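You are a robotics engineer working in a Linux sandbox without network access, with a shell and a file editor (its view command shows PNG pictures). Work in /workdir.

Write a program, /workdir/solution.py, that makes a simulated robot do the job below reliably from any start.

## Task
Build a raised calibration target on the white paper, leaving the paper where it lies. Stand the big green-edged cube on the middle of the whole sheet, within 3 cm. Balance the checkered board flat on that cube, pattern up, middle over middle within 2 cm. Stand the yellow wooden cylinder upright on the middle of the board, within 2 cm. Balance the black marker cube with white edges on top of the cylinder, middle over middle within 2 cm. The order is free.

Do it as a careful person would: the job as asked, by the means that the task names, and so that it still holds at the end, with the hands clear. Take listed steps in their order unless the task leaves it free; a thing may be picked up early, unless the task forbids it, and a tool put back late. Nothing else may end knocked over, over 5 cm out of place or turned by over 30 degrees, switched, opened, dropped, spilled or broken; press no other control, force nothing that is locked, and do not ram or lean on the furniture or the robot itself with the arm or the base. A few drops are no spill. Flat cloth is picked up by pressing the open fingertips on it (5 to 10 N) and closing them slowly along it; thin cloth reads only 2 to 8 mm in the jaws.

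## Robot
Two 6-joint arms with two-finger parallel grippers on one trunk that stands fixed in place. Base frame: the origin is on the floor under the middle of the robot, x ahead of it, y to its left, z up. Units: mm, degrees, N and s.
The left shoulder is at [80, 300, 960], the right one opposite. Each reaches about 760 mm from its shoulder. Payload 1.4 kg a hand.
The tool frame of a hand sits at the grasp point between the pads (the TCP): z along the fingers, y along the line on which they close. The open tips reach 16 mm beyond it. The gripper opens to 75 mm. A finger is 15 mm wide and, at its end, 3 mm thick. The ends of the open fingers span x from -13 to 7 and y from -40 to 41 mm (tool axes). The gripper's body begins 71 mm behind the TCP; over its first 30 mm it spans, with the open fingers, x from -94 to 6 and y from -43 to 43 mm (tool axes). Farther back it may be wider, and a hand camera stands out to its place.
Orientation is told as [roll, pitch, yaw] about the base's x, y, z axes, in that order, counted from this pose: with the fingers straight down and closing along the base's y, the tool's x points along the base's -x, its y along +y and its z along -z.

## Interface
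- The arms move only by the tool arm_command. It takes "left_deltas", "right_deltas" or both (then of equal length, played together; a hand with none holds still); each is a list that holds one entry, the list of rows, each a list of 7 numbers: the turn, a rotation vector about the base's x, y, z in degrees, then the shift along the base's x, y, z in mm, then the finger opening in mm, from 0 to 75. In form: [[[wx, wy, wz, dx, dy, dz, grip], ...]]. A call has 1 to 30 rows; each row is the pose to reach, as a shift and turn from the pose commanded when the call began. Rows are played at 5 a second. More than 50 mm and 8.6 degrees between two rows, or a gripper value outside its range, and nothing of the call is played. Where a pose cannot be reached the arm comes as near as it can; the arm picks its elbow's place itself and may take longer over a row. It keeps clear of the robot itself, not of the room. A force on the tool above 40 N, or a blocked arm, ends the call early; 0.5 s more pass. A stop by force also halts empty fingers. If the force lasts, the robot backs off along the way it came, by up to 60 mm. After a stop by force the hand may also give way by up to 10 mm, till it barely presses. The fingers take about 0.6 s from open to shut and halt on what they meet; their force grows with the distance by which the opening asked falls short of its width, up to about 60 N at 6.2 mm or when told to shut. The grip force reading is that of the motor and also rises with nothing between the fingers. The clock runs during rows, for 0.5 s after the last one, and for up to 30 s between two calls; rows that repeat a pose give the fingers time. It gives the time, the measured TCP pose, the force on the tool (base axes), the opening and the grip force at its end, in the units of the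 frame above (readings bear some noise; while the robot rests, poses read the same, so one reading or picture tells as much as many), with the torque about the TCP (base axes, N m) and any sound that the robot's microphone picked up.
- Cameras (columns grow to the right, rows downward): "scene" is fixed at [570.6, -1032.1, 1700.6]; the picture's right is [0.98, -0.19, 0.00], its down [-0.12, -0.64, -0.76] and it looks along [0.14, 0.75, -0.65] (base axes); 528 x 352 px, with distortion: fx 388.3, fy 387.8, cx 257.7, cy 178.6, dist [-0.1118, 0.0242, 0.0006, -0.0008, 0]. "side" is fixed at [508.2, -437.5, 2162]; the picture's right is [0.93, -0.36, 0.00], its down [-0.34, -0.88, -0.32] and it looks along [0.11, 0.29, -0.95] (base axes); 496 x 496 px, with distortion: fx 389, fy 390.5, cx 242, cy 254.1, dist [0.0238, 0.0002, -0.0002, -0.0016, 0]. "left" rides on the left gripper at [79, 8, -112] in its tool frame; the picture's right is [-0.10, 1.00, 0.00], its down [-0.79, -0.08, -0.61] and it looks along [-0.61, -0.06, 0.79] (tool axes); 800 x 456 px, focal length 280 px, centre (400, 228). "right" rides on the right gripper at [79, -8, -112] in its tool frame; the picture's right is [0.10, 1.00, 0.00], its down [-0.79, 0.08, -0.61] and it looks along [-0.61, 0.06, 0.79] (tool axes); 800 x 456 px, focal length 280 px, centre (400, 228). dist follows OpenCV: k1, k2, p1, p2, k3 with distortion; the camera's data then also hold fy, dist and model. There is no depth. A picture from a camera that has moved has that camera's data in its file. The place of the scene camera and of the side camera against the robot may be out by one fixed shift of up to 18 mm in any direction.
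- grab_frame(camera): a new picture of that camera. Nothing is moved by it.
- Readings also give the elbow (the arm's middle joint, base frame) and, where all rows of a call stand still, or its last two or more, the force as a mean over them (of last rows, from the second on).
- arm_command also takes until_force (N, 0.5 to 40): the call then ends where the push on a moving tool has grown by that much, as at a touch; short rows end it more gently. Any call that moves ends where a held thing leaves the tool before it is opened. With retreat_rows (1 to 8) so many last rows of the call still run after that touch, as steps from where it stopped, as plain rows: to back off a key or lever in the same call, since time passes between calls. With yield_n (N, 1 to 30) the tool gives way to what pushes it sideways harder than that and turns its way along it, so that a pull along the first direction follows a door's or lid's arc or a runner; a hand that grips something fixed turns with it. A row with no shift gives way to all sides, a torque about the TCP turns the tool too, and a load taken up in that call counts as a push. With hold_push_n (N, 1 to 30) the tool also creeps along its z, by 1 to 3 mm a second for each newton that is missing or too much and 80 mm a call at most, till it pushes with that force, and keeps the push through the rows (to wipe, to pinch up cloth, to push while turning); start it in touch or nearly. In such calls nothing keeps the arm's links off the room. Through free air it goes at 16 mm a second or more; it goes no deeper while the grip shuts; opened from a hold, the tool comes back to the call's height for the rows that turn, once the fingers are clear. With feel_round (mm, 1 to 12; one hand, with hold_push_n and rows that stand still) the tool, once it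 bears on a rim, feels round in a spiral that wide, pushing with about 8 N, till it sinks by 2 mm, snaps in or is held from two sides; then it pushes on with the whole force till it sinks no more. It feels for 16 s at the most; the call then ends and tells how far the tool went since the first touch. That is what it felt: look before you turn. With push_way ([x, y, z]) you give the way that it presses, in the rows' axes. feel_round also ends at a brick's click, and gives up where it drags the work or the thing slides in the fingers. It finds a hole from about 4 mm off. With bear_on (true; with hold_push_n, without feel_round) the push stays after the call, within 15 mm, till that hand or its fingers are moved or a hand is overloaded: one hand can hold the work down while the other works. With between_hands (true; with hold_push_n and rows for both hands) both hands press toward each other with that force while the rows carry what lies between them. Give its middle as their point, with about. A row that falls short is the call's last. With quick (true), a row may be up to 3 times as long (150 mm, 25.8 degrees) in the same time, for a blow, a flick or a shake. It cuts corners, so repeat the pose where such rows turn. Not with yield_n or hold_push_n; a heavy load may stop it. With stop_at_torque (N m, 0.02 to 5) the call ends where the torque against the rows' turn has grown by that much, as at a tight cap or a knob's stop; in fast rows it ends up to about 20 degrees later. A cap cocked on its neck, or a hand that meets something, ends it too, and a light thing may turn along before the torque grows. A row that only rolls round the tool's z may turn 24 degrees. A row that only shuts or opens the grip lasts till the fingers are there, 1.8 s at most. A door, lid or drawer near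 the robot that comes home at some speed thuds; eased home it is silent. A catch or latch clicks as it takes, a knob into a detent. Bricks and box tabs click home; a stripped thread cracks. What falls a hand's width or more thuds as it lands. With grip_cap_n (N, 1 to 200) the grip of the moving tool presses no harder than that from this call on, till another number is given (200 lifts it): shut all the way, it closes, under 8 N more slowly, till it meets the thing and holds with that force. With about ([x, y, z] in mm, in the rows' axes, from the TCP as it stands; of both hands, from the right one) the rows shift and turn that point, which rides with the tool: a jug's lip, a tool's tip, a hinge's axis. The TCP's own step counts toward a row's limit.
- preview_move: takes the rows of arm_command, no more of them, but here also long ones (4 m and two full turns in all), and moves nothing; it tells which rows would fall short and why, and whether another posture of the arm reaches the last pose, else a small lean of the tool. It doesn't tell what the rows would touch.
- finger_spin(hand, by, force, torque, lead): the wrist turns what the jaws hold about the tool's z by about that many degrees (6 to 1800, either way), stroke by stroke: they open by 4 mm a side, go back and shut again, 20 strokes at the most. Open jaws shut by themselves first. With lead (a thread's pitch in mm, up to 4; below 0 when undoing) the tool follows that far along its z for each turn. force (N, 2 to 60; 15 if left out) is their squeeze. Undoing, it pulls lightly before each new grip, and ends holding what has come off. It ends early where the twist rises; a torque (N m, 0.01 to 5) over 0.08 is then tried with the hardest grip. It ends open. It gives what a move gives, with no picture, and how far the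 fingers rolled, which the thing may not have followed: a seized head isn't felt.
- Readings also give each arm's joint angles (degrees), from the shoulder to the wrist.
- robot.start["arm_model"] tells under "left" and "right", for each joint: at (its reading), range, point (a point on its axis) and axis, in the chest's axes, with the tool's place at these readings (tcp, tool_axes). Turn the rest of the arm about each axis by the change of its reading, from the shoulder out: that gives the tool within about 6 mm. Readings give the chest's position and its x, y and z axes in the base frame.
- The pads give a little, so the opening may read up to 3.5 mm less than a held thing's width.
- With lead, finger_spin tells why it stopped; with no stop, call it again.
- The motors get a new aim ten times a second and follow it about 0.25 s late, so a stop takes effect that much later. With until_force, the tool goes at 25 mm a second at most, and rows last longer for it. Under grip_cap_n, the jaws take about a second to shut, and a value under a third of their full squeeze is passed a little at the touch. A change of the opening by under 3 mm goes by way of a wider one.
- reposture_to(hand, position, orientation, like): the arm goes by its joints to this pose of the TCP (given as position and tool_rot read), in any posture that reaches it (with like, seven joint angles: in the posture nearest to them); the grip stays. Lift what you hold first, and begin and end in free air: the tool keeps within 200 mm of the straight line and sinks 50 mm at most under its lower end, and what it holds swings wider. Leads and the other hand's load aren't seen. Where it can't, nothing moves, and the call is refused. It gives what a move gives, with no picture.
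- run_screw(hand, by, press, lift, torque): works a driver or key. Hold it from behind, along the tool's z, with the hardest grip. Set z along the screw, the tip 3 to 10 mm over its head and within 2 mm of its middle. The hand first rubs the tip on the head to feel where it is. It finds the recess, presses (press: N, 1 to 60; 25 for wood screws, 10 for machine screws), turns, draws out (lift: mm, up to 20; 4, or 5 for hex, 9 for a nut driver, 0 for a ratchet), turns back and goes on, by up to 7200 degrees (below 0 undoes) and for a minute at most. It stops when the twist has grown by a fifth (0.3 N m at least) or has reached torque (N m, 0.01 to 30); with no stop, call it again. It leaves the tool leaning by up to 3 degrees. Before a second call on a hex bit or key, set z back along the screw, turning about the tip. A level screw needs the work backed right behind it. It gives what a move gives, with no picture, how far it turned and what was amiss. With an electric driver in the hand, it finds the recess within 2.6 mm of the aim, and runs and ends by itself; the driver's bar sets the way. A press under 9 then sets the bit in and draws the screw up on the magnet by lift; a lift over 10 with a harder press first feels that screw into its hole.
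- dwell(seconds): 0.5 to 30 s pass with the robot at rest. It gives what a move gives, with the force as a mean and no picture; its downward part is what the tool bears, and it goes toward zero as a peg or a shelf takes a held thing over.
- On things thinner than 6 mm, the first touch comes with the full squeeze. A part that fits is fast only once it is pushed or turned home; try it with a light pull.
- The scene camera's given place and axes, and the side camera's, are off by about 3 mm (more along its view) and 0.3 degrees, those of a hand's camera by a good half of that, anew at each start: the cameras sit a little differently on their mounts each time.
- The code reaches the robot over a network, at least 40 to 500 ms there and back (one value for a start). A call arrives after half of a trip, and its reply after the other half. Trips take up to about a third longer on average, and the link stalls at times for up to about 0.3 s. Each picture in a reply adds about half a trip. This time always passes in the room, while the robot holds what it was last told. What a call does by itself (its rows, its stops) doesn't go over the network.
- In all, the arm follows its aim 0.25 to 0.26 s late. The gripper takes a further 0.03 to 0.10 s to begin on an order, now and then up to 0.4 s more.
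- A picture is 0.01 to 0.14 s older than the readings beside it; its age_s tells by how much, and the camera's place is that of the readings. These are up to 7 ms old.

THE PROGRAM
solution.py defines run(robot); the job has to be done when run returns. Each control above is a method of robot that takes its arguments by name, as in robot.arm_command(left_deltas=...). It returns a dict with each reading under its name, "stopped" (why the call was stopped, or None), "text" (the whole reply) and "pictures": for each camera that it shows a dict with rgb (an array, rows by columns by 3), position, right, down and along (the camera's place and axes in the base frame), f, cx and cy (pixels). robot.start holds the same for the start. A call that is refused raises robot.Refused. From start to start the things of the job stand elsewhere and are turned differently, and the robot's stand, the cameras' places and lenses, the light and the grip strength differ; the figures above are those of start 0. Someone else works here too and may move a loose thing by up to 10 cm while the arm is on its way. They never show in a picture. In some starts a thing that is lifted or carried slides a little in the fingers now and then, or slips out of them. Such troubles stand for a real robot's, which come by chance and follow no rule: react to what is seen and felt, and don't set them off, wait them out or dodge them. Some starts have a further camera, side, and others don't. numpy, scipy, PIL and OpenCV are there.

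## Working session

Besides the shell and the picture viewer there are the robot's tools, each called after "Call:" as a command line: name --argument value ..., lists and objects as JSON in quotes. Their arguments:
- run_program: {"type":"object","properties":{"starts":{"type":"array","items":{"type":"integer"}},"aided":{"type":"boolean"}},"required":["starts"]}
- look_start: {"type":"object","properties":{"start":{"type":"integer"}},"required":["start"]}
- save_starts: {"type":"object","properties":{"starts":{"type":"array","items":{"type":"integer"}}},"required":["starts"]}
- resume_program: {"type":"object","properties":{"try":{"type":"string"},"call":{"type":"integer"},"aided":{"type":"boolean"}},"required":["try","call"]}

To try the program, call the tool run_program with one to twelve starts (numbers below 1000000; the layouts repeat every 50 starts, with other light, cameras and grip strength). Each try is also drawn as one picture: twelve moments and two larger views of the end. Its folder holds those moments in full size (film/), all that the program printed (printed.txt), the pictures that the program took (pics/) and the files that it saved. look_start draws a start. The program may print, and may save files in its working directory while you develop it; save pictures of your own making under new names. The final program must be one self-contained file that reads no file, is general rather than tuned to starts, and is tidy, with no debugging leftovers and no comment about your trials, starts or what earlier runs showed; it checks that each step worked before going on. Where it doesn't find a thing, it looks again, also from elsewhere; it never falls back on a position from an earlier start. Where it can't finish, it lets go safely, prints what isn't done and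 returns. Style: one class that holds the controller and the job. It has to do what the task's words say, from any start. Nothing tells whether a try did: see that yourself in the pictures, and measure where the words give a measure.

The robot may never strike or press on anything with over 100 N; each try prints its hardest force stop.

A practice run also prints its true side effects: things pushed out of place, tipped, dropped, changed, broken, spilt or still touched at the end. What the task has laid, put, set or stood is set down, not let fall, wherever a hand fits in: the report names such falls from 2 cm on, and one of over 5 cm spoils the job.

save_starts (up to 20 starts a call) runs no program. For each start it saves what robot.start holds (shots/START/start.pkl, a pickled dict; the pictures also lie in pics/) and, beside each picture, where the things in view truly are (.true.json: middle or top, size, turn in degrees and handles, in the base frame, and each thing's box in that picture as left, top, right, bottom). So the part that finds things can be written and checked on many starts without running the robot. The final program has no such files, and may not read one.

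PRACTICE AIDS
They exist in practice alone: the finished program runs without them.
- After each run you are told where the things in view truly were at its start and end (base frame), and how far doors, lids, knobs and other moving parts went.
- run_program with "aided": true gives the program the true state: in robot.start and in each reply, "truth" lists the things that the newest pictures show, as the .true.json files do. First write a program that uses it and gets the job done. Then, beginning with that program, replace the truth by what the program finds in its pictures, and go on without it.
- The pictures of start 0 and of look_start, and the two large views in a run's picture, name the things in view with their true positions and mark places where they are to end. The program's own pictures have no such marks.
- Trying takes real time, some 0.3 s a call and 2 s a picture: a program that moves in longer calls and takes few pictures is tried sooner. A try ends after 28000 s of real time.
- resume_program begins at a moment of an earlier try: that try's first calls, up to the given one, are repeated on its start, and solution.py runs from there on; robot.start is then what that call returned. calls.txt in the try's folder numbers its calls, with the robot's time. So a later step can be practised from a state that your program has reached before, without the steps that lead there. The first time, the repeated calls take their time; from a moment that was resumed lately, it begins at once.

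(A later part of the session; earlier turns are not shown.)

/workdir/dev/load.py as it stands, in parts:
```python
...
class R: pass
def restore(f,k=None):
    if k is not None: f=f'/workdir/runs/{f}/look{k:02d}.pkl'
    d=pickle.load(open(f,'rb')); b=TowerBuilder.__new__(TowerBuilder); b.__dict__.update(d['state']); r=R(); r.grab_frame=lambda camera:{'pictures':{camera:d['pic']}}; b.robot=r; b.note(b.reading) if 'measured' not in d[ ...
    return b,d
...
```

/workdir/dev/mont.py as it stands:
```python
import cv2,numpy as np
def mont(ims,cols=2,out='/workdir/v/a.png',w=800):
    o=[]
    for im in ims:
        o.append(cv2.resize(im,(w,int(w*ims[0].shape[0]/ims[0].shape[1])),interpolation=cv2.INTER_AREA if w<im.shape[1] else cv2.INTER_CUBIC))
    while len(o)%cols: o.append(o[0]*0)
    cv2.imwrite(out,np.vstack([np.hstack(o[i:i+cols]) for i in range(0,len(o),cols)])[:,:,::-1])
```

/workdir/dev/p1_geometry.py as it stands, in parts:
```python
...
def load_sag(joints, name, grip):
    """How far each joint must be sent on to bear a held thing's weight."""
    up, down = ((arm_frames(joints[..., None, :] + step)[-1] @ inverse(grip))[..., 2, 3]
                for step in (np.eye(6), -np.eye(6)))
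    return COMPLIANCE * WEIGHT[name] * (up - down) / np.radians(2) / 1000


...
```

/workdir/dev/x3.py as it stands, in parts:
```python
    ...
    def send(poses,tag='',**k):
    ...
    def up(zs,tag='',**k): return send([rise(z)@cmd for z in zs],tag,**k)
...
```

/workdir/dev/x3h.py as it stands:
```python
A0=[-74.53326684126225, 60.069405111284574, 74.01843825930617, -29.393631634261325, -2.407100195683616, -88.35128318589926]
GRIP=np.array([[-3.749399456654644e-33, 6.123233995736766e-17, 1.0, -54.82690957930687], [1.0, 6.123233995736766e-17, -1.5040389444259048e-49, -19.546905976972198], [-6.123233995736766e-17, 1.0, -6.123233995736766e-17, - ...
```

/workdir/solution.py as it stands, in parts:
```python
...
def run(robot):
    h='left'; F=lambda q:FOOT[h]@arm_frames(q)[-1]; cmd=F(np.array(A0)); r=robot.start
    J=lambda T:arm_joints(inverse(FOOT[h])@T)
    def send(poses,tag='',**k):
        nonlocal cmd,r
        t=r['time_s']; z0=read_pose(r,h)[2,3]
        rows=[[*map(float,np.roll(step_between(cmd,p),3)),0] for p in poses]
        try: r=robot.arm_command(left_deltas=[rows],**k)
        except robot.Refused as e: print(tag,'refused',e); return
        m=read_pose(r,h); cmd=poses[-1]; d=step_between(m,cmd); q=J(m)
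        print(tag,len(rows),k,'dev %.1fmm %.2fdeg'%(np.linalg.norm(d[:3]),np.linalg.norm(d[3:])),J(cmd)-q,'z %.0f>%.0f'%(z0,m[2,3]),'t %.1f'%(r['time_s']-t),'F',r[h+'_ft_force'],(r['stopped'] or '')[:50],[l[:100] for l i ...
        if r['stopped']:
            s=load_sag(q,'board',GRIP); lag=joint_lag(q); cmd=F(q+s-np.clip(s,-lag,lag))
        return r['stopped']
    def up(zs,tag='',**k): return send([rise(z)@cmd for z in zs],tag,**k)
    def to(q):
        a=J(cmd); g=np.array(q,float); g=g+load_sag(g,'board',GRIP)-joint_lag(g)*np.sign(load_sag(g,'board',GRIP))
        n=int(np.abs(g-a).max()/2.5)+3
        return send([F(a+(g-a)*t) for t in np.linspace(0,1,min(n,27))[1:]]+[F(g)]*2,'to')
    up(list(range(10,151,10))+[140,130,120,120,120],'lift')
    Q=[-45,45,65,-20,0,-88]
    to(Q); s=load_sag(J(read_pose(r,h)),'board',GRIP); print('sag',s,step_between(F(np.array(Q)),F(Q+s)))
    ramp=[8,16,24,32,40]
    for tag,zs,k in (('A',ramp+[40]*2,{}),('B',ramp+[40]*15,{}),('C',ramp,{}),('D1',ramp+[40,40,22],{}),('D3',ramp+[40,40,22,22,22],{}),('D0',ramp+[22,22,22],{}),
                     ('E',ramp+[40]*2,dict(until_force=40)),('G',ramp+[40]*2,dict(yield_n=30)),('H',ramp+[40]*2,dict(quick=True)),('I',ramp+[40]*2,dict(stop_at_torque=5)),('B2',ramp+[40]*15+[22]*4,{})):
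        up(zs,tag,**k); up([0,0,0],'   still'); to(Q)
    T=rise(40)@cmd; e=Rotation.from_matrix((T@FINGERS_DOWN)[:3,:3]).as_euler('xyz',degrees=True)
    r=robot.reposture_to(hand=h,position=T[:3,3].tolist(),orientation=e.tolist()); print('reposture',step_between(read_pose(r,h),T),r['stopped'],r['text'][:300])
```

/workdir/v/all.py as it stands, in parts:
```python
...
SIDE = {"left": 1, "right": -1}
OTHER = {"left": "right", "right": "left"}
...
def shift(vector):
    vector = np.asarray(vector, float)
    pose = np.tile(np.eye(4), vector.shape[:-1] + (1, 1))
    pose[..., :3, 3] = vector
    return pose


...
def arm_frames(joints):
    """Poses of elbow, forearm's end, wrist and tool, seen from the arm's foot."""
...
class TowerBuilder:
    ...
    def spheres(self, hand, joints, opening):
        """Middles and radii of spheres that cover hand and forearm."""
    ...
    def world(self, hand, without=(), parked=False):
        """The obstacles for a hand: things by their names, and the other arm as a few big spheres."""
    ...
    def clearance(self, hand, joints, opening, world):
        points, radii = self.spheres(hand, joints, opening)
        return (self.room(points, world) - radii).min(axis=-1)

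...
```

```bash
cd /workdir/runs/016_start10; cut -c1-220 printed.txt | head -24; tail -12 printed.txt | cut -c1-200
```

```text
lift 20 {} dev 33.7mm 5.32deg [-0.1 -1.4 -0.2 -3.7  0.4  0. ] z 941>988 t 4.6 F [1.5, -3.9, -0.6]  []
to 15 {} dev 73.9mm 10.99deg [ 0.2 -2.8 -1.4 -6.8 -0.  -1.1] z 988>1065 t 4.1 F [0.7, -0.5, 0.5] stopped in row 15 (left hand): the arm was blocked []
sag [ 0.  -1.1 -0.8 -3.3  0.1 -0.7] [-2.4  2.8 33.7 -3.2 -4.2  0.1]
A 7 {} dev 46.4mm 7.96deg [-0.1 -0.8 -1.5 -5.6  0.1 -0.9] z 1065>1079 t 2.5 F [-0.3, -0.8, 0.3] stopped in row 7 (left hand): the arm was blocked; []
   still 3 {} dev 20.3mm 3.90deg [-0.  -0.3 -0.4 -3.2  0.  -0.4] z 1079>1078 t 1.2 F [0.2, 0.7, -0.2]  []
to 9 {} dev 74.7mm 11.44deg [ 0.2 -2.7 -1.2 -7.5 -0.1 -1.6] z 1078>1064 t 2.9 F [-0.5, 0.8, -0.2] stopped in row 9 (left hand): the arm was blocked; []
B 20 {} dev 28.7mm 4.33deg [ 0.  -0.6 -1.3 -2.4  0.1 -0.4] z 1064>1095 t 4.6 F [-3.7, 4.6, -3.5]  []
   still 3 {} dev 28.7mm 4.33deg [ 0.  -0.6 -1.3 -2.4  0.1 -0.4] z 1095>1095 t 1.1 F [-4.2, 4.0, -4.2]  []
to 9 {} dev 45.8mm 6.58deg [ 0.  -2.2 -0.1 -4.2 -0.  -0.6] z 1095>1093 t 2.4 F [6.2, -6.3, -2.6]  []
C 5 {} dev 57.8mm 8.93deg [ 0.  -1.5 -1.8 -5.5  0.  -1.2] z 1093>1121 t 2.1 F [-0.4, -0.1, -0.9] stopped in row 5 (left hand): the arm was blocked; []
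   still 3 {} dev 20.6mm 3.86deg [ 0.  -0.2 -0.5 -3.1 -0.  -0.4] z 1121>1121 t 1.2 F [-0.1, -0.1, -0.6]  []
to 8 {} dev 43.2mm 6.70deg [ 0.  -1.8 -0.2 -4.7  0.  -0.8] z 1121>1095 t 2.2 F [4.4, -4.5, -1.6]  []
D1 8 {} dev 47.2mm 7.10deg [-0.2 -1.5 -1.2 -4.3  0.1 -0.8] z 1095>1113 t 2.2 F [7.4, -8.9, -0.8]  []
   still 3 {} dev 47.6mm 7.10deg [-0.2 -1.5 -1.3 -4.3  0.1 -0.8] z 1113>1113 t 1.2 F [5.4, -6.9, -1.1]  []
to 5 {} dev 43.9mm 6.70deg [-0.1 -1.4 -1.  -4.2 -0.  -0.8] z 1113>1095 t 1.6 F [4.3, -5.1, -1.4]  []
D3 10 {} dev 45.0mm 6.70deg [-0.1 -1.5 -1.1 -4.1  0.1 -0.8] z 1095>1116 t 2.5 F [4.9, -5.6, -0.6]  []
   still 3 {} dev 45.0mm 6.70deg [-0.1 -1.5 -1.1 -4.1  0.1 -0.8] z 1116>1116 t 1.2 F [4.3, -4.2, -1.0]  []
to 5 {} dev 39.5mm 6.40deg [-0.  -1.4 -0.3 -4.6  0.  -0.8] z 1116>1099 t 1.6 F [4.8, -3.0, -1.1]  []
D0 8 {} dev 61.9mm 10.24deg [-0.1 -1.7 -1.1 -7.3  0.1 -1.4] z 1099>1099 t 2.7 F [-0.3, 1.1, -0.6] stopped in row 8 (left hand): the arm was blocked; []
   still 3 {} dev 20.5mm 3.85deg [-0.  -0.2 -0.5 -3.1  0.  -0.4] z 1099>1098 t 1.2 F [0.1, 0.0, -1.4]  []
to 7 {} dev 40.0mm 6.05deg [-0.1 -1.5 -0.5 -3.9  0.1 -1.1] z 1098>1098 t 2.0 F [3.7, -4.6, -1.4]  []
E 7 {'until_force': 40} dev 61.3mm 9.11deg [-0.1 -1.5 -2.5 -5.   0.1 -1.7] z 1098>1117 t 3.1 F [-0.1, 0.4, -0.7] stopped in row 7 (left hand): the arm was blocked; []
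   still 3 {} dev 20.6mm 3.86deg [-0.  -0.2 -0.5 -3.1  0.  -0.4] z 1117>1117 t 1.1 F [-0.6, 0.3, -1.2]  []
to 8 {} dev 38.6mm 6.10deg [-0.  -1.6  0.1 -4.5  0.  -0.8] z 1117>1100 t 2.2 F [3.3, -5.2, -0.6]  []
B2 24 {} dev 68.4mm 11.06deg [ 0.1 -2.  -1.3 -7.6  0.  -1.7] z 1096>1092 t 5.9 F [-0.6, 1.3, -1.4] stopped in row 24 (left hand): the arm was blocked []
   still 3 {} dev 20.6mm 3.84deg [ 0.  -0.2 -0.6 -3.   0.  -0.4] z 1092>1092 t 1.2 F [-0.4, 0.5, -0.7]  []
to 7 {} dev 40.4mm 5.89deg [-0.  -1.9 -0.1 -3.9  0.1 -0.7] z 1092>1098 t 2.0 F [4.6, -4.3, -1.1]  []
reposture [-3.5  4.5 41.1 -3.2 -4.2  0.1] None time_s: 248.5
left_position: [587.2, -166.5, 1137.2]
left_tool_rot: [88.6, -2.3, -135.0]
left_ft_force: [0.4, -0.7, -3.5]
left_ft_torque: [-0.05, 0.02, -0.04]
left_gripper_width: 17.6
left_grip_force: 53.2
left_joint angles: [45.1, 46.1, 0.0, 57.2, -11.9, 90.0, -87.7]
left_elbow: [207.3, 150.7, 1143
```

```bash
cd /workdir/dev; python - <<'EOF'
s=open('x3.py').read()
i=s.index("    Q=[-45")
s=s[:i]+'''    Q=[-45,55,45,-10,0,-88]
    def there(**k):
        a=J(cmd); g=np.array(Q,float); g=g+load_sag(g,'board',GRIP)
        n=int(np.abs(g-a).max()/2.5)+3
        return send([F(a+(g-a)*t) for t in np.linspace(0,1,min(n,27))[1:]]+[F(g)]*2,'to',**k)
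    ramp=[6,12,18,24,30,30,30]
    for k in (dict(yield_n=30),dict(quick=True),{},dict(yield_n=30),dict(quick=True),{}):
        for i in range(3):
            there(**k); up(ramp,'up',**k)
'''
open('x4.py','w').write(s)
EOF
cat p1_geometry.py x3h.py x4.py > ../solution.py
```

```text
(no output)
```

Call:
resume_program --try "014_start10" --call 77 --aided true

```text
start 10: the program ran to its end; ended at 253 s after 37 calls; force stops 0; side effects: checker board is still touched; checker board does not stay where it was left; picture: runs/017_start10/film.png
truly, at the start (base frame, mm): test cube middle [433.0, 304.0, 890.0], turned 52.0 degrees; workbench top top [714.0, -80.0, 860.0], turned -90.0 degrees; calibration board middle [499.0, -292.0, 869.0], turned -90.0 degrees; wooden cylinder middle [739.0, -200.0, 895.0], turned 17.0 degrees; marker cube middle [405.0, -62.0, 885.0], turned 69.0 degrees; test cube middle [637.0, -400.0, 880.0], turned -90.0 degrees; paper sheet middle [580.0, -30.0, 860.0], its own corners [[477.0, 113.0, 860.0], [467.0, -166.0, 861.0], [683.0, -173.0, 860.0], [693.0, 106.0, 861.0]], 100% lying open
truly, at the end (base frame, mm): test cube middle [579.0, -32.0, 890.0], turned -41.0 degrees; workbench top top [714.0, -80.0, 860.0], turned -90.0 degrees; calibration board middle [680.0, -217.0, 1070.0], turned -47.0 degrees; wooden cylinder middle [739.0, -200.0, 895.0], turned 17.0 degrees; marker cube middle [405.0, -62.0, 885.0], turned 69.0 degrees; paper sheet middle [580.0, -30.0, 860.0], its own corners [[477.0, 113.0, 860.0], [467.0, -166.0, 861.0], [683.0, -173.0, 860.0], [693.0, 106.0, 861.0]], 100% lying open; test cube middle [637.0, -400.0, 880.0], turned -90.0 degrees; sensor plug middle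 [976.0, -240.0, 866.0], turned 36.0 degrees
  0.1 -1.9 -2.4  0.2 -0.6] z 1110>1166 t 2.0 F [-9.4, 10.4, -5.9]  []
to 8 {} dev 48.0mm 6.58deg [ 0.  -1.9 -1.  -3.7  0.1 -0.6] z 1166>1114 t 2.2 F [7.0, -7.0, -0.5]  []
up 7 {} dev 31.0mm 4.90deg [ 0.  -0.5 -1.4 -3.   0.1 -0.6] z 1114>1161 t 2.0 F [-9.1, 8.8, -5.6]  []
to 8 {} dev 53.1mm 7.18deg [ 0.1 -2.5 -0.4 -4.3  0.1 -0.6] z 1161>1109 t 2.2 F [8.0, -7.8, -0.9]  []
up 7 {} dev 31.9mm 4.90deg [-0.  -0.7 -1.1 -3.   0.2 -0.6] z 1109>1160 t 2.0 F [-10.6, 10.0, -6.4]  []
to 8 {'yield_n': 30} dev 51.5mm 6.88deg [ 0.  -2.7  0.  -4.2  0.1 -0.6] z 1160>1111 t 2.2 F [7.6, -7.7, -0.5]  []
up 7 {'yield_n': 30} dev 27.4mm 4.60deg [-0.  -0.5 -0.8 -3.3  0.2 -0.6] z 1111>1164 t 2.0 F [-9.4, 9.0, -4.1]  []
to 8 {'yield_n': 30} dev 51.2mm 6.88deg [ 0.  -2.6 -0.  -4.2  0.1 -0.6] z 1164>1111 t 2.1 F [8.7, -8.0, -0.7]  []
up 7 {'yield_n': 30} dev 33.6mm 5.20deg [-0.  -1.  -0.7 -3.5  0.2 -0.6] z 1111>1158 t 2.0 F [-7.8, 6.6, -5.3]  []
to 8 {'yield_n': 30} dev 53.5mm 7.08deg [ 0.1 -2.7 -0.2 -4.2  0.1 -0.6] z 1158>1109 t 2.2 F [7.7, -7.2, -0.8]  []
up 7 {'yield_n': 30} dev 28.3mm 4.51deg [ 0.  -0.6 -1.  -2.9  0.2 -0.6] z 1109>1164 t 2.1 F [-13.0, 12.9, -5.7]  []
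to 8 {'quick': True} dev 45.8mm 6.29deg [ 0.  -2.4  0.2 -4.1  0.2 -0.6] z 1164>1116 t 2.2 F [8.9, -9.5, 0.6]  []
up 7 {'quick': True} dev 24.0mm 4.11deg [ 0.   0.5 -2.5 -2.1  0.2 -0.6] z 1116>1168 t 2.0 F [-6.7, 7.5, -5.0]  []
to 8 {'quick': True} dev 50.6mm 6.78deg [ 0.  -2.1 -0.9 -3.7  0.1 -0.6] z 1168>1111 t 2.2 F [8.1, -8.3, -1.3]  []
up 7 {'quick': True} dev 31.5mm 4.80deg [-0.  -0.5 -1.6 -2.7  0.2 -0.6] z 1111>1160 t 2.0 F [-7.9, 8.9, -5.9]  []
to 8 {'quick': True} dev 46.0mm 6.29deg [ 0.  -2.4  0.3 -4.1  0.1 -0.6] z 1160>1116 t 2.2 F [7.3, -8.3, 0.0]  []
up 7 {'quick': True} dev 33.0mm 5.00deg [ 0.  -0.3 -2.2 -2.5  0.2 -0.6] z 1116>1159 t 1.9 F [-10.0, 8.9, -6.2]  []
to 8 {} dev 50.7mm 6.98deg [-0.  -2.9  0.7 -4.8  0.2 -0.6] z 1159>1112 t 2.2 F [7.6, -8.4, -0.4]  []
up 7 {} dev 29.6mm 4.50deg [-0.  -0.1 -2.1 -2.2  0.2 -0.6] z 1112>1162 t 2.0 F [-7.9, 7.7, -5.3]  []
to 8 {} dev 50.8mm 6.78deg [-0.  -2.7  0.2 -4.3  0.2 -0.6] z 1162>1111 t 2.2 F [7.7, -8.3, -0.3]  []
up 7 {} dev 33.9mm 5.10deg [ 0.  -0.7 -1.5 -2.9  0.2 -0.6] z 1111>1158 t 2.0 F [-7.1, 6.7, -6.5]  []
to 8 {} dev 46.3mm 6.38deg [ 0.  -2.4  0.3 -4.2  0.1 -0.6] z 1158>1116 t 2.2 F [7.5, -7.1, 0.4]  []
up 7 {} dev 67.8mm 10.43deg [-0.  -2.7 -0.2 -7.4  0.3 -1.2] z 1116>1124 t 2.5 F [4.8, -5.1, 1.7] stopped in row 7 (left hand): the arm was blocked; []
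```

```bash
cd /workdir/runs/017_start10; cut -c1-190 printed.txt
```

```text
lift 20 {} dev 32.1mm 5.12deg [-0.1 -1.4 -0.1 -3.6  0.4  0. ] z 941>990 t 4.6 F [1.6, -4.3, -0.3]  []
to 15 {'yield_n': 30} dev 25.3mm 4.01deg [ 0.1 -0.5 -1.  -2.5  0.2 -0.6] z 990>1136 t 3.6 F [-6.9, 7.2, -3.2]  []
up 7 {'yield_n': 30} dev 28.6mm 4.61deg [ 0.1 -0.7 -0.7 -3.2  0.2 -0.6] z 1136>1163 t 2.1 F [-12.9, 11.0, -5.9]  []
to 8 {'yield_n': 30} dev 51.6mm 6.99deg [ 0.1 -2.6  0.  -4.4  0.2 -0.6] z 1163>1111 t 2.2 F [7.3, -7.1, -0.7]  []
up 7 {'yield_n': 30} dev 29.5mm 4.61deg [-0.  -0.5 -1.2 -2.8  0.3 -0.6] z 1111>1162 t 2.0 F [-9.0, 8.0, -5.8]  []
to 8 {'yield_n': 30} dev 51.4mm 6.99deg [ 0.  -2.7  0.3 -4.5  0.2 -0.6] z 1162>1111 t 2.1 F [7.0, -6.9, -0.1]  []
up 7 {'yield_n': 30} dev 22.5mm 4.11deg [ 0.   0.4 -1.9 -2.5  0.2 -0.6] z 1111>1169 t 2.0 F [-10.5, 11.9, -5.5]  []
to 8 {'quick': True} dev 48.4mm 6.49deg [ 0.1 -2.  -0.8 -3.6  0.1 -0.6] z 1169>1114 t 2.2 F [8.5, -9.0, -0.9]  []
up 7 {'quick': True} dev 26.4mm 4.51deg [ 0.   0.2 -2.  -2.6  0.3 -0.6] z 1114>1165 t 2.0 F [-9.7, 10.5, -4.6]  []
to 8 {'quick': True} dev 50.0mm 6.79deg [ 0.1 -2.7  0.5 -4.5  0.2 -0.6] z 1165>1112 t 2.2 F [7.7, -8.3, -0.8]  []
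up 7 {'quick': True} dev 27.8mm 4.51deg [ 0.  -0.2 -1.5 -2.7  0.2 -0.6] z 1112>1164 t 2.0 F [-8.6, 9.2, -5.3]  []
to 8 {'quick': True} dev 45.7mm 6.19deg [ 0.2 -2.2 -0.3 -3.7  0.1 -0.6] z 1164>1116 t 2.2 F [8.3, -9.1, 0.2]  []
up 7 {'quick': True} dev 32.6mm 4.90deg [ 0.  -0.4 -2.  -2.5  0.3 -0.6] z 1116>1159 t 2.0 F [-10.8, 11.4, -6.5]  []
to 8 {} dev 51.7mm 7.08deg [-0.  -2.5 -0.1 -4.4  0.2 -0.6] z 1159>1110 t 2.1 F [7.6, -7.8, -1.0]  []
up 7 {} dev 25.1mm 4.20deg [-0.   0.1 -1.9 -2.4  0.2 -0.6] z 1110>1166 t 2.0 F [-9.4, 10.4, -5.9]  []
to 8 {} dev 48.0mm 6.58deg [ 0.  -1.9 -1.  -3.7  0.1 -0.6] z 1166>1114 t 2.2 F [7.0, -7.0, -0.5]  []
up 7 {} dev 31.0mm 4.90deg [ 0.  -0.5 -1.4 -3.   0.1 -0.6] z 1114>1161 t 2.0 F [-9.1, 8.8, -5.6]  []
to 8 {} dev 53.1mm 7.18deg [ 0.1 -2.5 -0.4 -4.3  0.1 -0.6] z 1161>1109 t 2.2 F [8.0, -7.8, -0.9]  []
up 7 {} dev 31.9mm 4.90deg [-0.  -0.7 -1.1 -3.   0.2 -0.6] z 1109>1160 t 2.0 F [-10.6, 10.0, -6.4]  []
to 8 {'yield_n': 30} dev 51.5mm 6.88deg [ 0.  -2.7  0.  -4.2  0.1 -0.6] z 1160>1111 t 2.2 F [7.6, -7.7, -0.5]  []
up 7 {'yield_n': 30} dev 27.4mm 4.60deg [-0.  -0.5 -0.8 -3.3  0.2 -0.6] z 1111>1164 t 2.0 F [-9.4, 9.0, -4.1]  []
to 8 {'yield_n': 30} dev 51.2mm 6.88deg [ 0.  -2.6 -0.  -4.2  0.1 -0.6] z 1164>1111 t 2.1 F [8.7, -8.0, -0.7]  []
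up 7 {'yield_n': 30} dev 33.6mm 5.20deg [-0.  -1.  -0.7 -3.5  0.2 -0.6] z 1111>1158 t 2.0 F [-7.8, 6.6, -5.3]  []
to 8 {'yield_n': 30} dev 53.5mm 7.08deg [ 0.1 -2.7 -0.2 -4.2  0.1 -0.6] z 1158>1109 t 2.2 F [7.7, -7.2, -0.8]  []
up 7 {'yield_n': 30} dev 28.3mm 4.51deg [ 0.  -0.6 -1.  -2.9  0.2 -0.6] z 1109>1164 t 2.1 F [-13.0, 12.9, -5.7]  []
to 8 {'quick': True} dev 45.8mm 6.29deg [ 0.  -2.4  0.2 -4.1  0.2 -0.6] z 1164>1116 t 2.2 F [8.9, -9.5, 0.6]  []
up 7 {'quick': True} dev 24.0mm 4.11deg [ 0.   0.5 -2.5 -2.1  0.2 -0.6] z 1116>1168 t 2.0 F [-6.7, 7.5, -5.0]  []
to 8 {'quick': True} dev 50.6mm 6.78deg [ 0.  -2.1 -0.9 -3.7  0.1 -0.6] z 1168>1111 t 2.2 F [8.1, -8.3, -1.3]  []
up 7 {'quick': True} dev 31.5mm 4.80deg [-0.  -0.5 -1.6 -2.7  0.2 -0.6] z 1111>1160 t 2.0 F [-7.9, 8.9, -5.9]  []
to 8 {'quick': True} dev 46.0mm 6.29deg [ 0.  -2.4  0.3 -4.1  0.1 -0.6] z 1160>1116 t 2.2 F [7.3, -8.3, 0.0]  []
up 7 {'quick': True} dev 33.0mm 5.00deg [ 0.  -0.3 -2.2 -2.5  0.2 -0.6] z 1116>1159 t 1.9 F [-10.0, 8.9, -6.2]  []
to 8 {} dev 50.7mm 6.98deg [-0.  -2.9  0.7 -4.8  0.2 -0.6] z 1159>1112 t 2.2 F [7.6, -8.4, -0.4]  []
up 7 {} dev 29.6mm 4.50deg [-0.  -0.1 -2.1 -2.2  0.2 -0.6] z 1112>1162 t 2.0 F [-7.9, 7.7, -5.3]  []
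to 8 {} dev 50.8mm 6.78deg [-0.  -2.7  0.2 -4.3  0.2 -0.6] z 1162>1111 t 2.2 F [7.7, -8.3, -0.3]  []
up 7 {} dev 33.9mm 5.10deg [ 0.  -0.7 -1.5 -2.9  0.2 -0.6] z 1111>1158 t 2.0 F [-7.1, 6.7, -6.5]  []
to 8 {} dev 46.3mm 6.38deg [ 0.  -2.4  0.3 -4.2  0.1 -0.6] z 1158>1116 t 2.2 F [7.5, -7.1, 0.4]  []
up 7 {} dev 67.8mm 10.43deg [-0.  -2.7 -0.2 -7.4  0.3 -1.2] z 1116>1124 t 2.5 F [4.8, -5.1, 1.7] stopped in row 7 (left hand): the arm was blocked; []
```

```bash
cd /workdir/dev; python - <<'EOF'
s=open('x4.py').read()
s=s.replace("Q=[-45,55,45,-10,0,-88]","Q=[-45,47,76,-25,0,-88]")
s=s[:s.index("    for k in (dict(yield")]+'''    for k in (dict(yield_n=30),dict(quick=True),{}):
        for i in range(3):
            there(**k); up(ramp,'up',**k); up(ramp,'up',**k);  up(ramp,'up',**k)
'''
s=s.replace("up(list(range(10,151,10))+[140,130,120,120,120],'lift')","up(list(range(10,151,10))+[140,130,120,120,120],'lift',yield_n=30)")
open('x4.py','w').write(s)
EOF
cat p1_geometry.py x3h.py x4.py > ../solution.py
```

```text
(no output)
```

Call:
resume_program --try "014_start10" --call 77 --aided true

```text
start 10: the program ran to its end; ended at 269 s after 37 calls; force stops 0; side effects: yellow roller tipped; checker board is still touched; picture: runs/018_start10/film.png
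truly, at the start (base frame, mm): test cube middle [433.0, 304.0, 890.0], turned 52.0 degrees; workbench top top [714.0, -80.0, 860.0], turned -90.0 degrees; calibration board middle [499.0, -292.0, 869.0], turned -90.0 degrees; wooden cylinder middle [739.0, -200.0, 895.0], turned 17.0 degrees; marker cube middle [405.0, -62.0, 885.0], turned 69.0 degrees; test cube middle [637.0, -400.0, 880.0], turned -90.0 degrees; paper sheet middle [580.0, -30.0, 860.0], its own corners [[477.0, 113.0, 860.0], [467.0, -166.0, 861.0], [683.0, -173.0, 860.0], [693.0, 106.0, 861.0]], 100% lying open
truly, at the end (base frame, mm): test cube middle [579.0, -32.0, 890.0], turned -41.0 degrees; workbench top top [714.0, -80.0, 860.0], turned -90.0 degrees; calibration board middle [639.0, -174.0, 944.0], turned -47.0 degrees; wooden cylinder middle [766.0, -175.0, 878.0], turned -46.0 degrees; marker cube middle [405.0, -62.0, 885.0], turned 69.0 degrees; paper sheet middle [580.0, -30.0, 860.0], its own corners [[477.0, 113.0, 860.0], [467.0, -166.0, 861.0], [683.0, -173.0, 860.0], [693.0, 106.0, 861.0]], 100% lying open; test cube middle [637.0, -400.0, 880.0], turned -90.0 degrees; sensor plug middle [976.0, -240.0, 866.0], turned 36.0 degrees
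opped in row 7 (left hand): the arm was blocked; []
up 7 {'quick': True} dev 61.5mm 9.26deg [ 0.  -1.9 -2.  -5.3  0.1 -0.9] z 1017>1005 t 2.5 F [0.3, -0.2, -0.4] stopped in row 7 (left hand): the arm was blocked; []
up 7 {'quick': True} dev 42.0mm 5.75deg [-0.1 -1.3 -2.  -2.5  0.  -0.4] z 1005>1012 t 2.0 F [-1.9, 1.8, -3.6]  []
to 12 {'quick': True} dev 31.6mm 5.55deg [ 0.  -0.7 -0.7 -4.1  0.1 -1.1] z 1012>1024 t 3.0 F [1.7, -2.2, -0.1]  []
up 7 {'quick': True} dev 71.2mm 10.37deg [ 0.  -2.5 -1.9 -5.8  0.3 -1.8] z 1024>1014 t 2.5 F [0.0, 0.2, -0.9] stopped in row 7 (left hand): the arm was blocked; []
up 7 {'quick': True} dev 61.5mm 9.35deg [ 0.  -2.  -1.8 -5.6  0.1 -0.9] z 1014>1002 t 2.4 F [-0.5, -0.4, 0.0] stopped in row 7 (left hand): the arm was blocked; []
up 7 {'quick': True} dev 57.5mm 8.84deg [-0.1 -1.5 -2.2 -5.1  0.2 -0.8] z 1002>994 t 2.5 F [0.2, -0.7, -0.6] stopped in row 7 (left hand): the arm was blocked; []
to 13 {} dev 36.1mm 5.99deg [ 0.  -1.  -0.8 -4.2  0.1 -0.8] z 994>1019 t 3.2 F [3.8, -4.2, -1.1]  []
up 7 {} dev 68.8mm 10.02deg [ 0.1 -2.1 -2.5 -5.3  0.2 -1.4] z 1019>1016 t 2.5 F [-0.4, 0.4, -0.8] stopped in row 7 (left hand): the arm was blocked; []
up 7 {} dev 61.7mm 9.36deg [ 0.  -1.9 -1.9 -5.5  0.2 -0.8] z 1016>1004 t 2.5 F [-0.6, 0.0, -0.7] stopped in row 7 (left hand): the arm was blocked; []
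up 7 {} dev 58.4mm 8.86deg [ 0.1 -1.6 -2.3 -4.9  0.1 -0.9] z 1004>996 t 2.5 F [-0.4, 1.2, -1.0] stopped in row 7 (left hand): the arm was blocked; []
to 13 {} dev 33.0mm 5.71deg [-0.  -0.6 -1.1 -4.   0.1 -0.9] z 996>1022 t 3.2 F [2.2, -2.2, -1.7]  []
up 7 {} dev 70.7mm 10.34deg [ 0.1 -2.4 -2.1 -5.7  0.2 -1.6] z 1022>1014 t 2.5 F [-0.3, 0.1, -0.8] stopped in row 7 (left hand): the arm was blocked; []
up 7 {} dev 62.2mm 9.35deg [-0.  -1.8 -2.2 -5.3  0.2 -0.9] z 1014>1002 t 2.5 F [0.2, 0.0, -0.4] stopped in row 7 (left hand): the arm was blocked; []
up 7 {} dev 39.8mm 5.73deg [-0.1 -1.4 -1.4 -3.   0.1 -0.4] z 1002>1011 t 1.9 F [-1.6, 1.6, -3.8]  []
to 12 {} dev 31.0mm 5.49deg [-0.  -0.6 -0.7 -4.1  0.1 -0.8] z 1011>1024 t 3.0 F [2.1, -1.5, -0.2]  []
up 7 {} dev 70.2mm 10.33deg [-0.  -2.4 -2.1 -5.8  0.3 -1.4] z 1024>1015 t 2.5 F [-1.1, 0.6, -0.9] stopped in row 7 (left hand): the arm was blocked; []
up 7 {} dev 60.6mm 9.06deg [ 0.1 -1.9 -2.  -5.1  0.  -0.9] z 1015>1004 t 2.5 F [-0.5, 0.9, -0.5] stopped in row 7 (left hand): the arm was blocked; []
up 7 {} dev 43.4mm 5.94deg [-0.  -1.3 -2.1 -2.5  0.1 -0.4] z 1004>1010 t 2.0 F [-2.2, 1.5, -4.6]  []
```

```bash
cd /workdir/runs/018_start10; cut -c1-190 printed.txt | head -22
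```

```text
lift 20 {'yield_n': 30} dev 31.7mm 5.01deg [-0.2 -1.1 -0.5 -3.4  0.4 -0. ] z 941>990 t 4.6 F [1.5, -3.6, -0.3]  []
to 15 {'yield_n': 30} dev 66.9mm 10.19deg [ 0.2 -2.6 -0.9 -6.5  0.4 -1. ] z 990>988 t 4.1 F [0.2, 0.0, 0.3] stopped in row 15 (left hand): the arm was blocked []
up 7 {'yield_n': 30} dev 66.3mm 9.66deg [ 0.  -2.3 -2.  -5.3  0.2 -0.9] z 988>972 t 2.5 F [-0.5, -0.6, 0.0] stopped in row 7 (left hand): the arm was blocked; []
up 7 {'yield_n': 30} dev 52.7mm 6.83deg [-0.  -2.2 -1.9 -2.7  0.1 -0.5] z 972>968 t 2.5 F [0.4, -0.3, 0.0] stopped in row 7 (left hand): the arm was blocked; []
up 7 {'yield_n': 30} dev 42.3mm 5.85deg [-0.  -1.6 -1.4 -2.7  0.2 -0.3] z 968>974 t 2.0 F [-0.4, -0.7, -3.8]  []
to 12 {'yield_n': 30} dev 58.5mm 9.58deg [ 0.1 -1.3 -2.  -6.2  0.2 -0.9] z 974>997 t 3.0 F [4.9, -5.6, -2.8]  []
up 7 {'yield_n': 30} dev 81.2mm 12.82deg [ 0.1 -1.5 -3.6 -7.6  0.4 -1.5] z 997>1004 t 2.5 F [-0.6, 0.1, -0.5] stopped in row 7 (left hand): the arm was blocked; []
up 7 {'yield_n': 30} dev 62.3mm 9.31deg [ 0.  -2.  -2.1 -5.2  0.1 -0.9] z 1004>992 t 2.4 F [-0.2, -0.7, -0.9] stopped in row 7 (left hand): the arm was blocked; []
up 7 {'yield_n': 30} dev 38.4mm 5.47deg [-0.  -1.4 -1.3 -2.8  0.1 -0.4] z 992>1002 t 2.0 F [-1.3, 1.0, -4.1]  []
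to 13 {'yield_n': 30} dev 42.3mm 8.94deg [ 0.1 -0.1 -0.8 -7.9  0.3 -1.4] z 1002>1013 t 3.7 F [-0.7, -0.4, 0.9] stopped in row 13 (left hand): the arm was blocked []
up 7 {'yield_n': 30} dev 64.7mm 9.47deg [ 0.1 -2.2 -2.1 -5.2  0.1 -0.9] z 1013>998 t 2.5 F [0.0, -0.4, 0.1] stopped in row 7 (left hand): the arm was blocked; []
up 7 {'yield_n': 30} dev 61.3mm 9.17deg [ 0.  -1.9 -2.1 -5.1  0.2 -0.9] z 998>987 t 2.5 F [-0.3, 0.1, -1.4] stopped in row 7 (left hand): the arm was blocked; []
up 7 {'yield_n': 30} dev 38.0mm 5.32deg [-0.  -1.3 -1.6 -2.4  0.1 -0.3] z 987>997 t 2.0 F [-2.4, 1.5, -4.4]  []
to 14 {'quick': True} dev 28.7mm 5.22deg [ 0.  -0.3 -1.  -3.9  0.3 -0.9] z 997>1026 t 3.4 F [0.9, -1.6, 0.2]  []
up 7 {'quick': True} dev 68.7mm 10.03deg [ 0.  -2.2 -2.2 -5.5  0.4 -1.4] z 1026>1016 t 2.5 F [0.4, -0.5, -0.8] stopped in row 7 (left hand): the arm was blocked; []
up 7 {'quick': True} dev 61.9mm 9.47deg [ 0.1 -1.8 -2.  -5.6  0.1 -1. ] z 1016>1004 t 2.5 F [-0.3, 0.5, 0.4] stopped in row 7 (left hand): the arm was blocked; []
up 7 {'quick': True} dev 39.4mm 5.63deg [-0.  -1.3 -1.4 -2.8  0.  -0.3] z 1004>1014 t 1.9 F [-3.4, 3.2, -3.9]  []
to 12 {'quick': True} dev 27.0mm 5.18deg [ 0.1 -0.5 -0.3 -4.3 -0.  -0.8] z 1014>1028 t 3.0 F [1.4, -1.8, -1.5]  []
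up 7 {'quick': True} dev 68.4mm 10.02deg [ 0.1 -2.4 -1.9 -5.6  0.3 -1.3] z 1028>1017 t 2.5 F [-0.1, 0.8, -0.1] stopped in row 7 (left hand): the arm was blocked; []
up 7 {'quick': True} dev 61.5mm 9.26deg [ 0.  -1.9 -2.  -5.3  0.1 -0.9] z 1017>1005 t 2.5 F [0.3, -0.2, -0.4] stopped in row 7 (left hand): the arm was blocked; []
up 7 {'quick': True} dev 42.0mm 5.75deg [-0.1 -1.3 -2.  -2.5  0.  -0.4] z 1005>1012 t 2.0 F [-1.9, 1.8, -3.6]  []
to 12 {'quick': True} dev 31.6mm 5.55deg [ 0.  -0.7 -0.7 -4.1  0.1 -1.1] z 1012>1024 t 3.0 F [1.7, -2.2, -0.1]  []
```

```bash
cd /workdir/dev; tail -3 ../runs/016_start10/calls.txt; cat > m5.py <<'EOF'
exec(open('load.py').read())
np.set_printoptions(precision=3,suppress=True,linewidth=220)
def levers(q):
    # height gained per radian of each joint by: elbow, forearm end, hand's middle
    def z(q):
        u,f,w,t=arm_frames(q); return np.stack([u[...,2,3],f[...,2,3],(t@shift([-30,0,-100]))[...,2,3]],-1)
    return (z(q+np.eye(6))-z(q-np.eye(6)))/np.radians(2)/1000
D=[]
for f in sorted(glob.glob('/workdir/runs/01[14]_*/moves.pkl')):
    r=f.split('/')[-2]
    if r.endswith('start10') or r=='011_start22': continue
    for m in pickle.load(open(f,'rb')):
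        p=m['path']; n=m['held'][0] if m['held'] else '-'
        if not m['bl'] or len(p)<4 or m['speed']<20: continue
        if n=='board' and r.startswith('014'): continue
        L=levers(m['q'])
        for j in range(6):
            d=np.diff(p[:,j]); s=np.sign(d[-1]); k=len(d)
            while k>0 and np.sign(d[k-1])==s: k-=1
            if abs(p[-1,j]-p[k,j])<4: continue
            D.append((r+m['hand'][0],j,n,s,(m['a']-m['q']-m['sag'])[j],*L[j],m['sag'][j]))
runs=sorted({d[0] for d in D})
for j in range(6):
    A=np.array([d[3:] for d in D if d[1]==j],float); R=[d[0] for d in D if d[1]==j]
    s,e,l1,l2,l3,sag=A.T; y=e*s
    for name,X in (('const',[1+0*s]),('hand',[1+0*s,abs(l3)]),('hand+load',[1+0*s,abs(l3),abs(sag)]),('all',[1+0*s,abs(l3),abs(sag),abs(l2),s*l3,s*sag,s])):
        X=np.array(X).T; c=np.linalg.lstsq(X,y,rcond=None)[0]; print(j,name,len(y),c,'rms %.3f'%np.std(y-X@c))
    X=np.array([1+0*s,abs(l3),abs(sag)]).T; c=np.linalg.lstsq(X,y,rcond=None)[0]; R=np.array(R)
    print('   per arm factor',np.array([y[R==r].sum()/(X@c)[R==r].sum() for r in runs if (R==r).any()]).round(1))
EOF
python m5.py
```

```text
111 245.7 s arm_command
112 247.7 s arm_command
113 248.5 s reposture_to
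0 const 357 [0.188] rms 0.190
0 hand 357 [0.188 0.   ] rms 0.190
0 hand+load 357 [0.188 0.    0.   ] rms 0.190
0 all 357 [ 0.188  0.     0.     0.     0.     0.    -0.   ] rms 0.190
   per arm factor [0.6 0.9 0.9 0.8 1.6 1.3 0.9 0.8 0.8 1.1 1.1 1.1 0.9 1.4 0.9 1.4 0.7 1.1 1.  0.8 1.2 0.9 0.4 1.  0.6 0.9 0.8 1.3 1.9 0.3]
1 const 426 [0.621] rms 0.325
1 hand 426 [0.045 1.524] rms 0.292
1 hand+load 426 [ 0.039  1.543 -0.024] rms 0.292
1 all 426 [ 0.024  1.048 -0.142  0.697  0.29  -0.237  0.08 ] rms 0.289
   per arm factor [1.4 1.  1.2 1.2 0.9 0.9 1.  1.  1.  1.  1.1 1.1 1.1 1.  1.3 1.  1.  0.5 1.  1.  1.2 0.9 1.1 0.9 0.8 1.  0.9 1.1 0.8 1. ]
2 const 525 [0.454] rms 0.491
2 hand 525 [ 0.745 -0.961] rms 0.490
2 hand+load 525 [ 0.759 -1.013  0.048] rms 0.490
2 all 525 [0.191 0.255 0.108 0.861 0.635 0.266 0.098] rms 0.480
   per arm factor [2.1 0.7 1.  1.4 1.1 0.9 0.9 0.9 1.2 0.7 1.  1.  1.1 1.  1.3 1.  1.2 0.  1.  1.1 1.5 1.  1.2 0.8 1.  1.2 0.8 1.  0.6 0.6]
3 const 511 [0.393] rms 0.394
3 hand 511 [0.34  0.827] rms 0.393
3 hand+load 511 [0.343 0.751 0.019] rms 0.393
3 all 511 [ 0.327  1.229  0.038  0.    -0.369 -0.035  0.01 ] rms 0.391
   per arm factor [ 0.8  0.9  0.9  1.3  0.6  0.9  1.1  0.9  1.5  0.7  0.8  1.1  1.4  0.9  1.2  1.   1.5 -0.   1.1  1.2  1.3  1.   0.9  1.1  1.   1.   1.1  1.2  1.1  0.7]
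4 const 133 [0.336] rms 0.226
4 hand 133 [0.286 5.657] rms 0.217
4 hand+load 133 [ 0.287  5.674 -0.04 ] rms 0.217
4 all 133 [ 0.282 10.665 -0.405 -0.    -4.945  0.517  0.   ] rms 0.216
   per arm factor [1.4 1.2 1.1 0.9 0.9 1.3 0.6 1.  1.1 1.1 0.7 1.1 0.9 1.  0.8 1.3 1.1 0.9 1.2 1.  0.8 0.7 1.  0.9 0.9 0.4 1.  1.1 1.1 0.9]
5 const 160 [0.27] rms 0.191
5 hand 160 [ 0.271 -2.059] rms 0.191
5 hand+load 160 [ 0.269  8.064 -0.249] rms 0.190
5 all 160 [ 0.273 -8.7   -1.729 -0.    17.919 -1.99   0.013] rms 0.189
   per arm factor [ 1.5  1.1  0.8  1.   1.1  1.9  0.5  1.   1.1  1.5  0.9  0.5  1.1  1.   0.6  1.1  1.2  1.2  1.2  1.1  1.  -0.   1.2  1.   0.8  0.1  0.6  0.8  2.   0.3]
```

```bash
cd /workdir/dev; sed -i "s/if not m\['bl'\] or len(p)<4 or m\['speed'\]<20: continue/if not m['bl'] or len(p)<4 or (m['speed']<20)!=(len(sys.argv)>1) or (len(sys.argv)>1 and arm_frames(p[-1])[-1][2,3]<arm_frames(p[0])[-1][2,3]): continue/; s/if abs(p\[-1,j\]-p\[k,j\])<4/if abs(p[-1,j]-p[k,j])<3/" m5.py; python m5.py slow | grep -v "per arm" | grep -v all; cat > m6.py <<'EOF'
exec(open('load.py').read())
b,d=restore('014_start10',19); b.held={}
M=pickle.load(open('/workdir/runs/014_start10/moves.pkl','rb')); Q={}
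for h in SIDE: b.errors[h][:]=0
b.joints=lambda h:Q[h]
for m in M:
    Q[m['hand']]=m['q']
    if m['n'] in (80,88,90,92,98,112,84,94,100,104):
        h=m['hand']; W=b.world(h)['arm']; P,R=b.spheres(h,m['q'],75); D=np.linalg.norm(P[:,None]-W,axis=-1)-R[:,None]-55; i,j=np.unravel_index(D.argmin(),D.shape)
        P2,R2=b.spheres(OTHER[h],Q[OTHER[h]],18); E=np.linalg.norm(P[:,None]-P2,axis=-1)-R[:,None]-R2; k,l=np.unravel_index(E.argmin(),E.shape)
        pc=b.clearance(h,m['path'],75,{'arm':W}).min()
        print(m['n'],h,'q',m['q'].round(),'room %.0f'%D.min(),(i,j),len(P),P[i].round(),W[j].round(),'| fine %.0f'%E.min(),(k,l),'path min %.0f'%pc)
EOF
python m6.py
```

```text
0 const 14 [0.3] rms 0.100
0 hand 14 [0.3 0. ] rms 0.100
0 hand+load 14 [0.3 0.  0. ] rms 0.100
1 const 92 [0.827] rms 0.243
1 hand 92 [-0.296  2.506] rms 0.163
1 hand+load 92 [-0.224  2.394 -0.171] rms 0.158
2 const 119 [0.488] rms 0.317
2 hand 119 [0.165 0.993] rms 0.315
2 hand+load 119 [0.124 1.041 0.311] rms 0.312
3 const 110 [0.397] rms 0.434
3 hand 110 [-0.048  5.353] rms 0.378
3 hand+load 110 [-0.052  5.496 -0.016] rms 0.377
4 const 12 [0.474] rms 0.200
4 hand 12 [0.4   8.968] rms 0.196
4 hand+load 12 [0.4   8.968 0.   ] rms 0.196
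5 const 1 [0.788] rms 0.000
5 hand 1 [0.788 0.   ] rms 0.000
5 hand+load 1 [0.788 0.    0.   ] rms 0.000
80 right q [13. 29. 62. 56. -2.  1.] room 58 (np.int64(53), np.int64(3)) 61 [ 405. -233. 1076.] [ 314. -237.  982.] | fine 70 (np.int64(53), np.int64(53)) path min 56
84 right q [24. 27. 75. 39. 10. 17.] room 58 (np.int64(53), np.int64(3)) 61 [ 421. -179. 1030.] [ 313. -237.  982.] | fine 67 (np.int64(53), np.int64(53)) path min 53
88 right q [ 27.  25.  70.  46. -13. -12.] room 65 (np.int64(53), np.int64(3)) 61 [ 376. -131. 1062.] [ 314. -238. 1003.] | fine 67 (np.int64(56), np.int64(55)) path min 26
90 right q [10. 27. 64. 56.  5. 12.] room 55 (np.int64(53), np.int64(3)) 61 [ 408. -271. 1082.] [ 314. -238. 1003.] | fine 68 (np.int64(56), np.int64(55)) path min 54
92 right q [10. 26. 65. 56. -7. -9.] room 39 (np.int64(53), np.int64(3)) 61 [ 394. -232. 1081.] [ 314. -238. 1003.] | fine 51 (np.int64(53), np.int64(53)) path min 40
94 right q [30. 24. 79. 35. -2.  1.] room 59 (np.int64(53), np.int64(3)) 61 [ 383. -130. 1027.] [ 313. -237.  994.] | fine 73 (np.int64(57), np.int64(55)) path min 41
98 right q [10. 28. 62. 58.  6. 13.] room 59 (np.int64(53), np.int64(3)) 61 [ 412. -269. 1082.] [ 313. -234. 1002.] | fine 60 (np.int64(56), np.int64(55)) path min 49
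100 right q [17. 25. 84. 30. 28. 33.] room 73 (np.int64(53), np.int64(3)) 61 [ 458. -226.  995.] [ 313. -234. 1002.] | fine 59 (np.int64(57), np.int64(55)) path min 55
104 right q [29. 17. 62. 68. -1.  3.] room 75 (np.int64(53), np.int64(3)) 61 [ 317. -178. 1148.] [ 313. -232. 1010.] | fine 81 (np.int64(56), np.int64(55)) path min 57
112 right q [ 4. 21. 77. 47. 17. 25.] room 68 (np.int64(53), np.int64(3)) 61 [ 415. -320. 1055.] [ 312. -226. 1030.] | fine 56 (np.int64(56), np.int64(55)) path min 38
```

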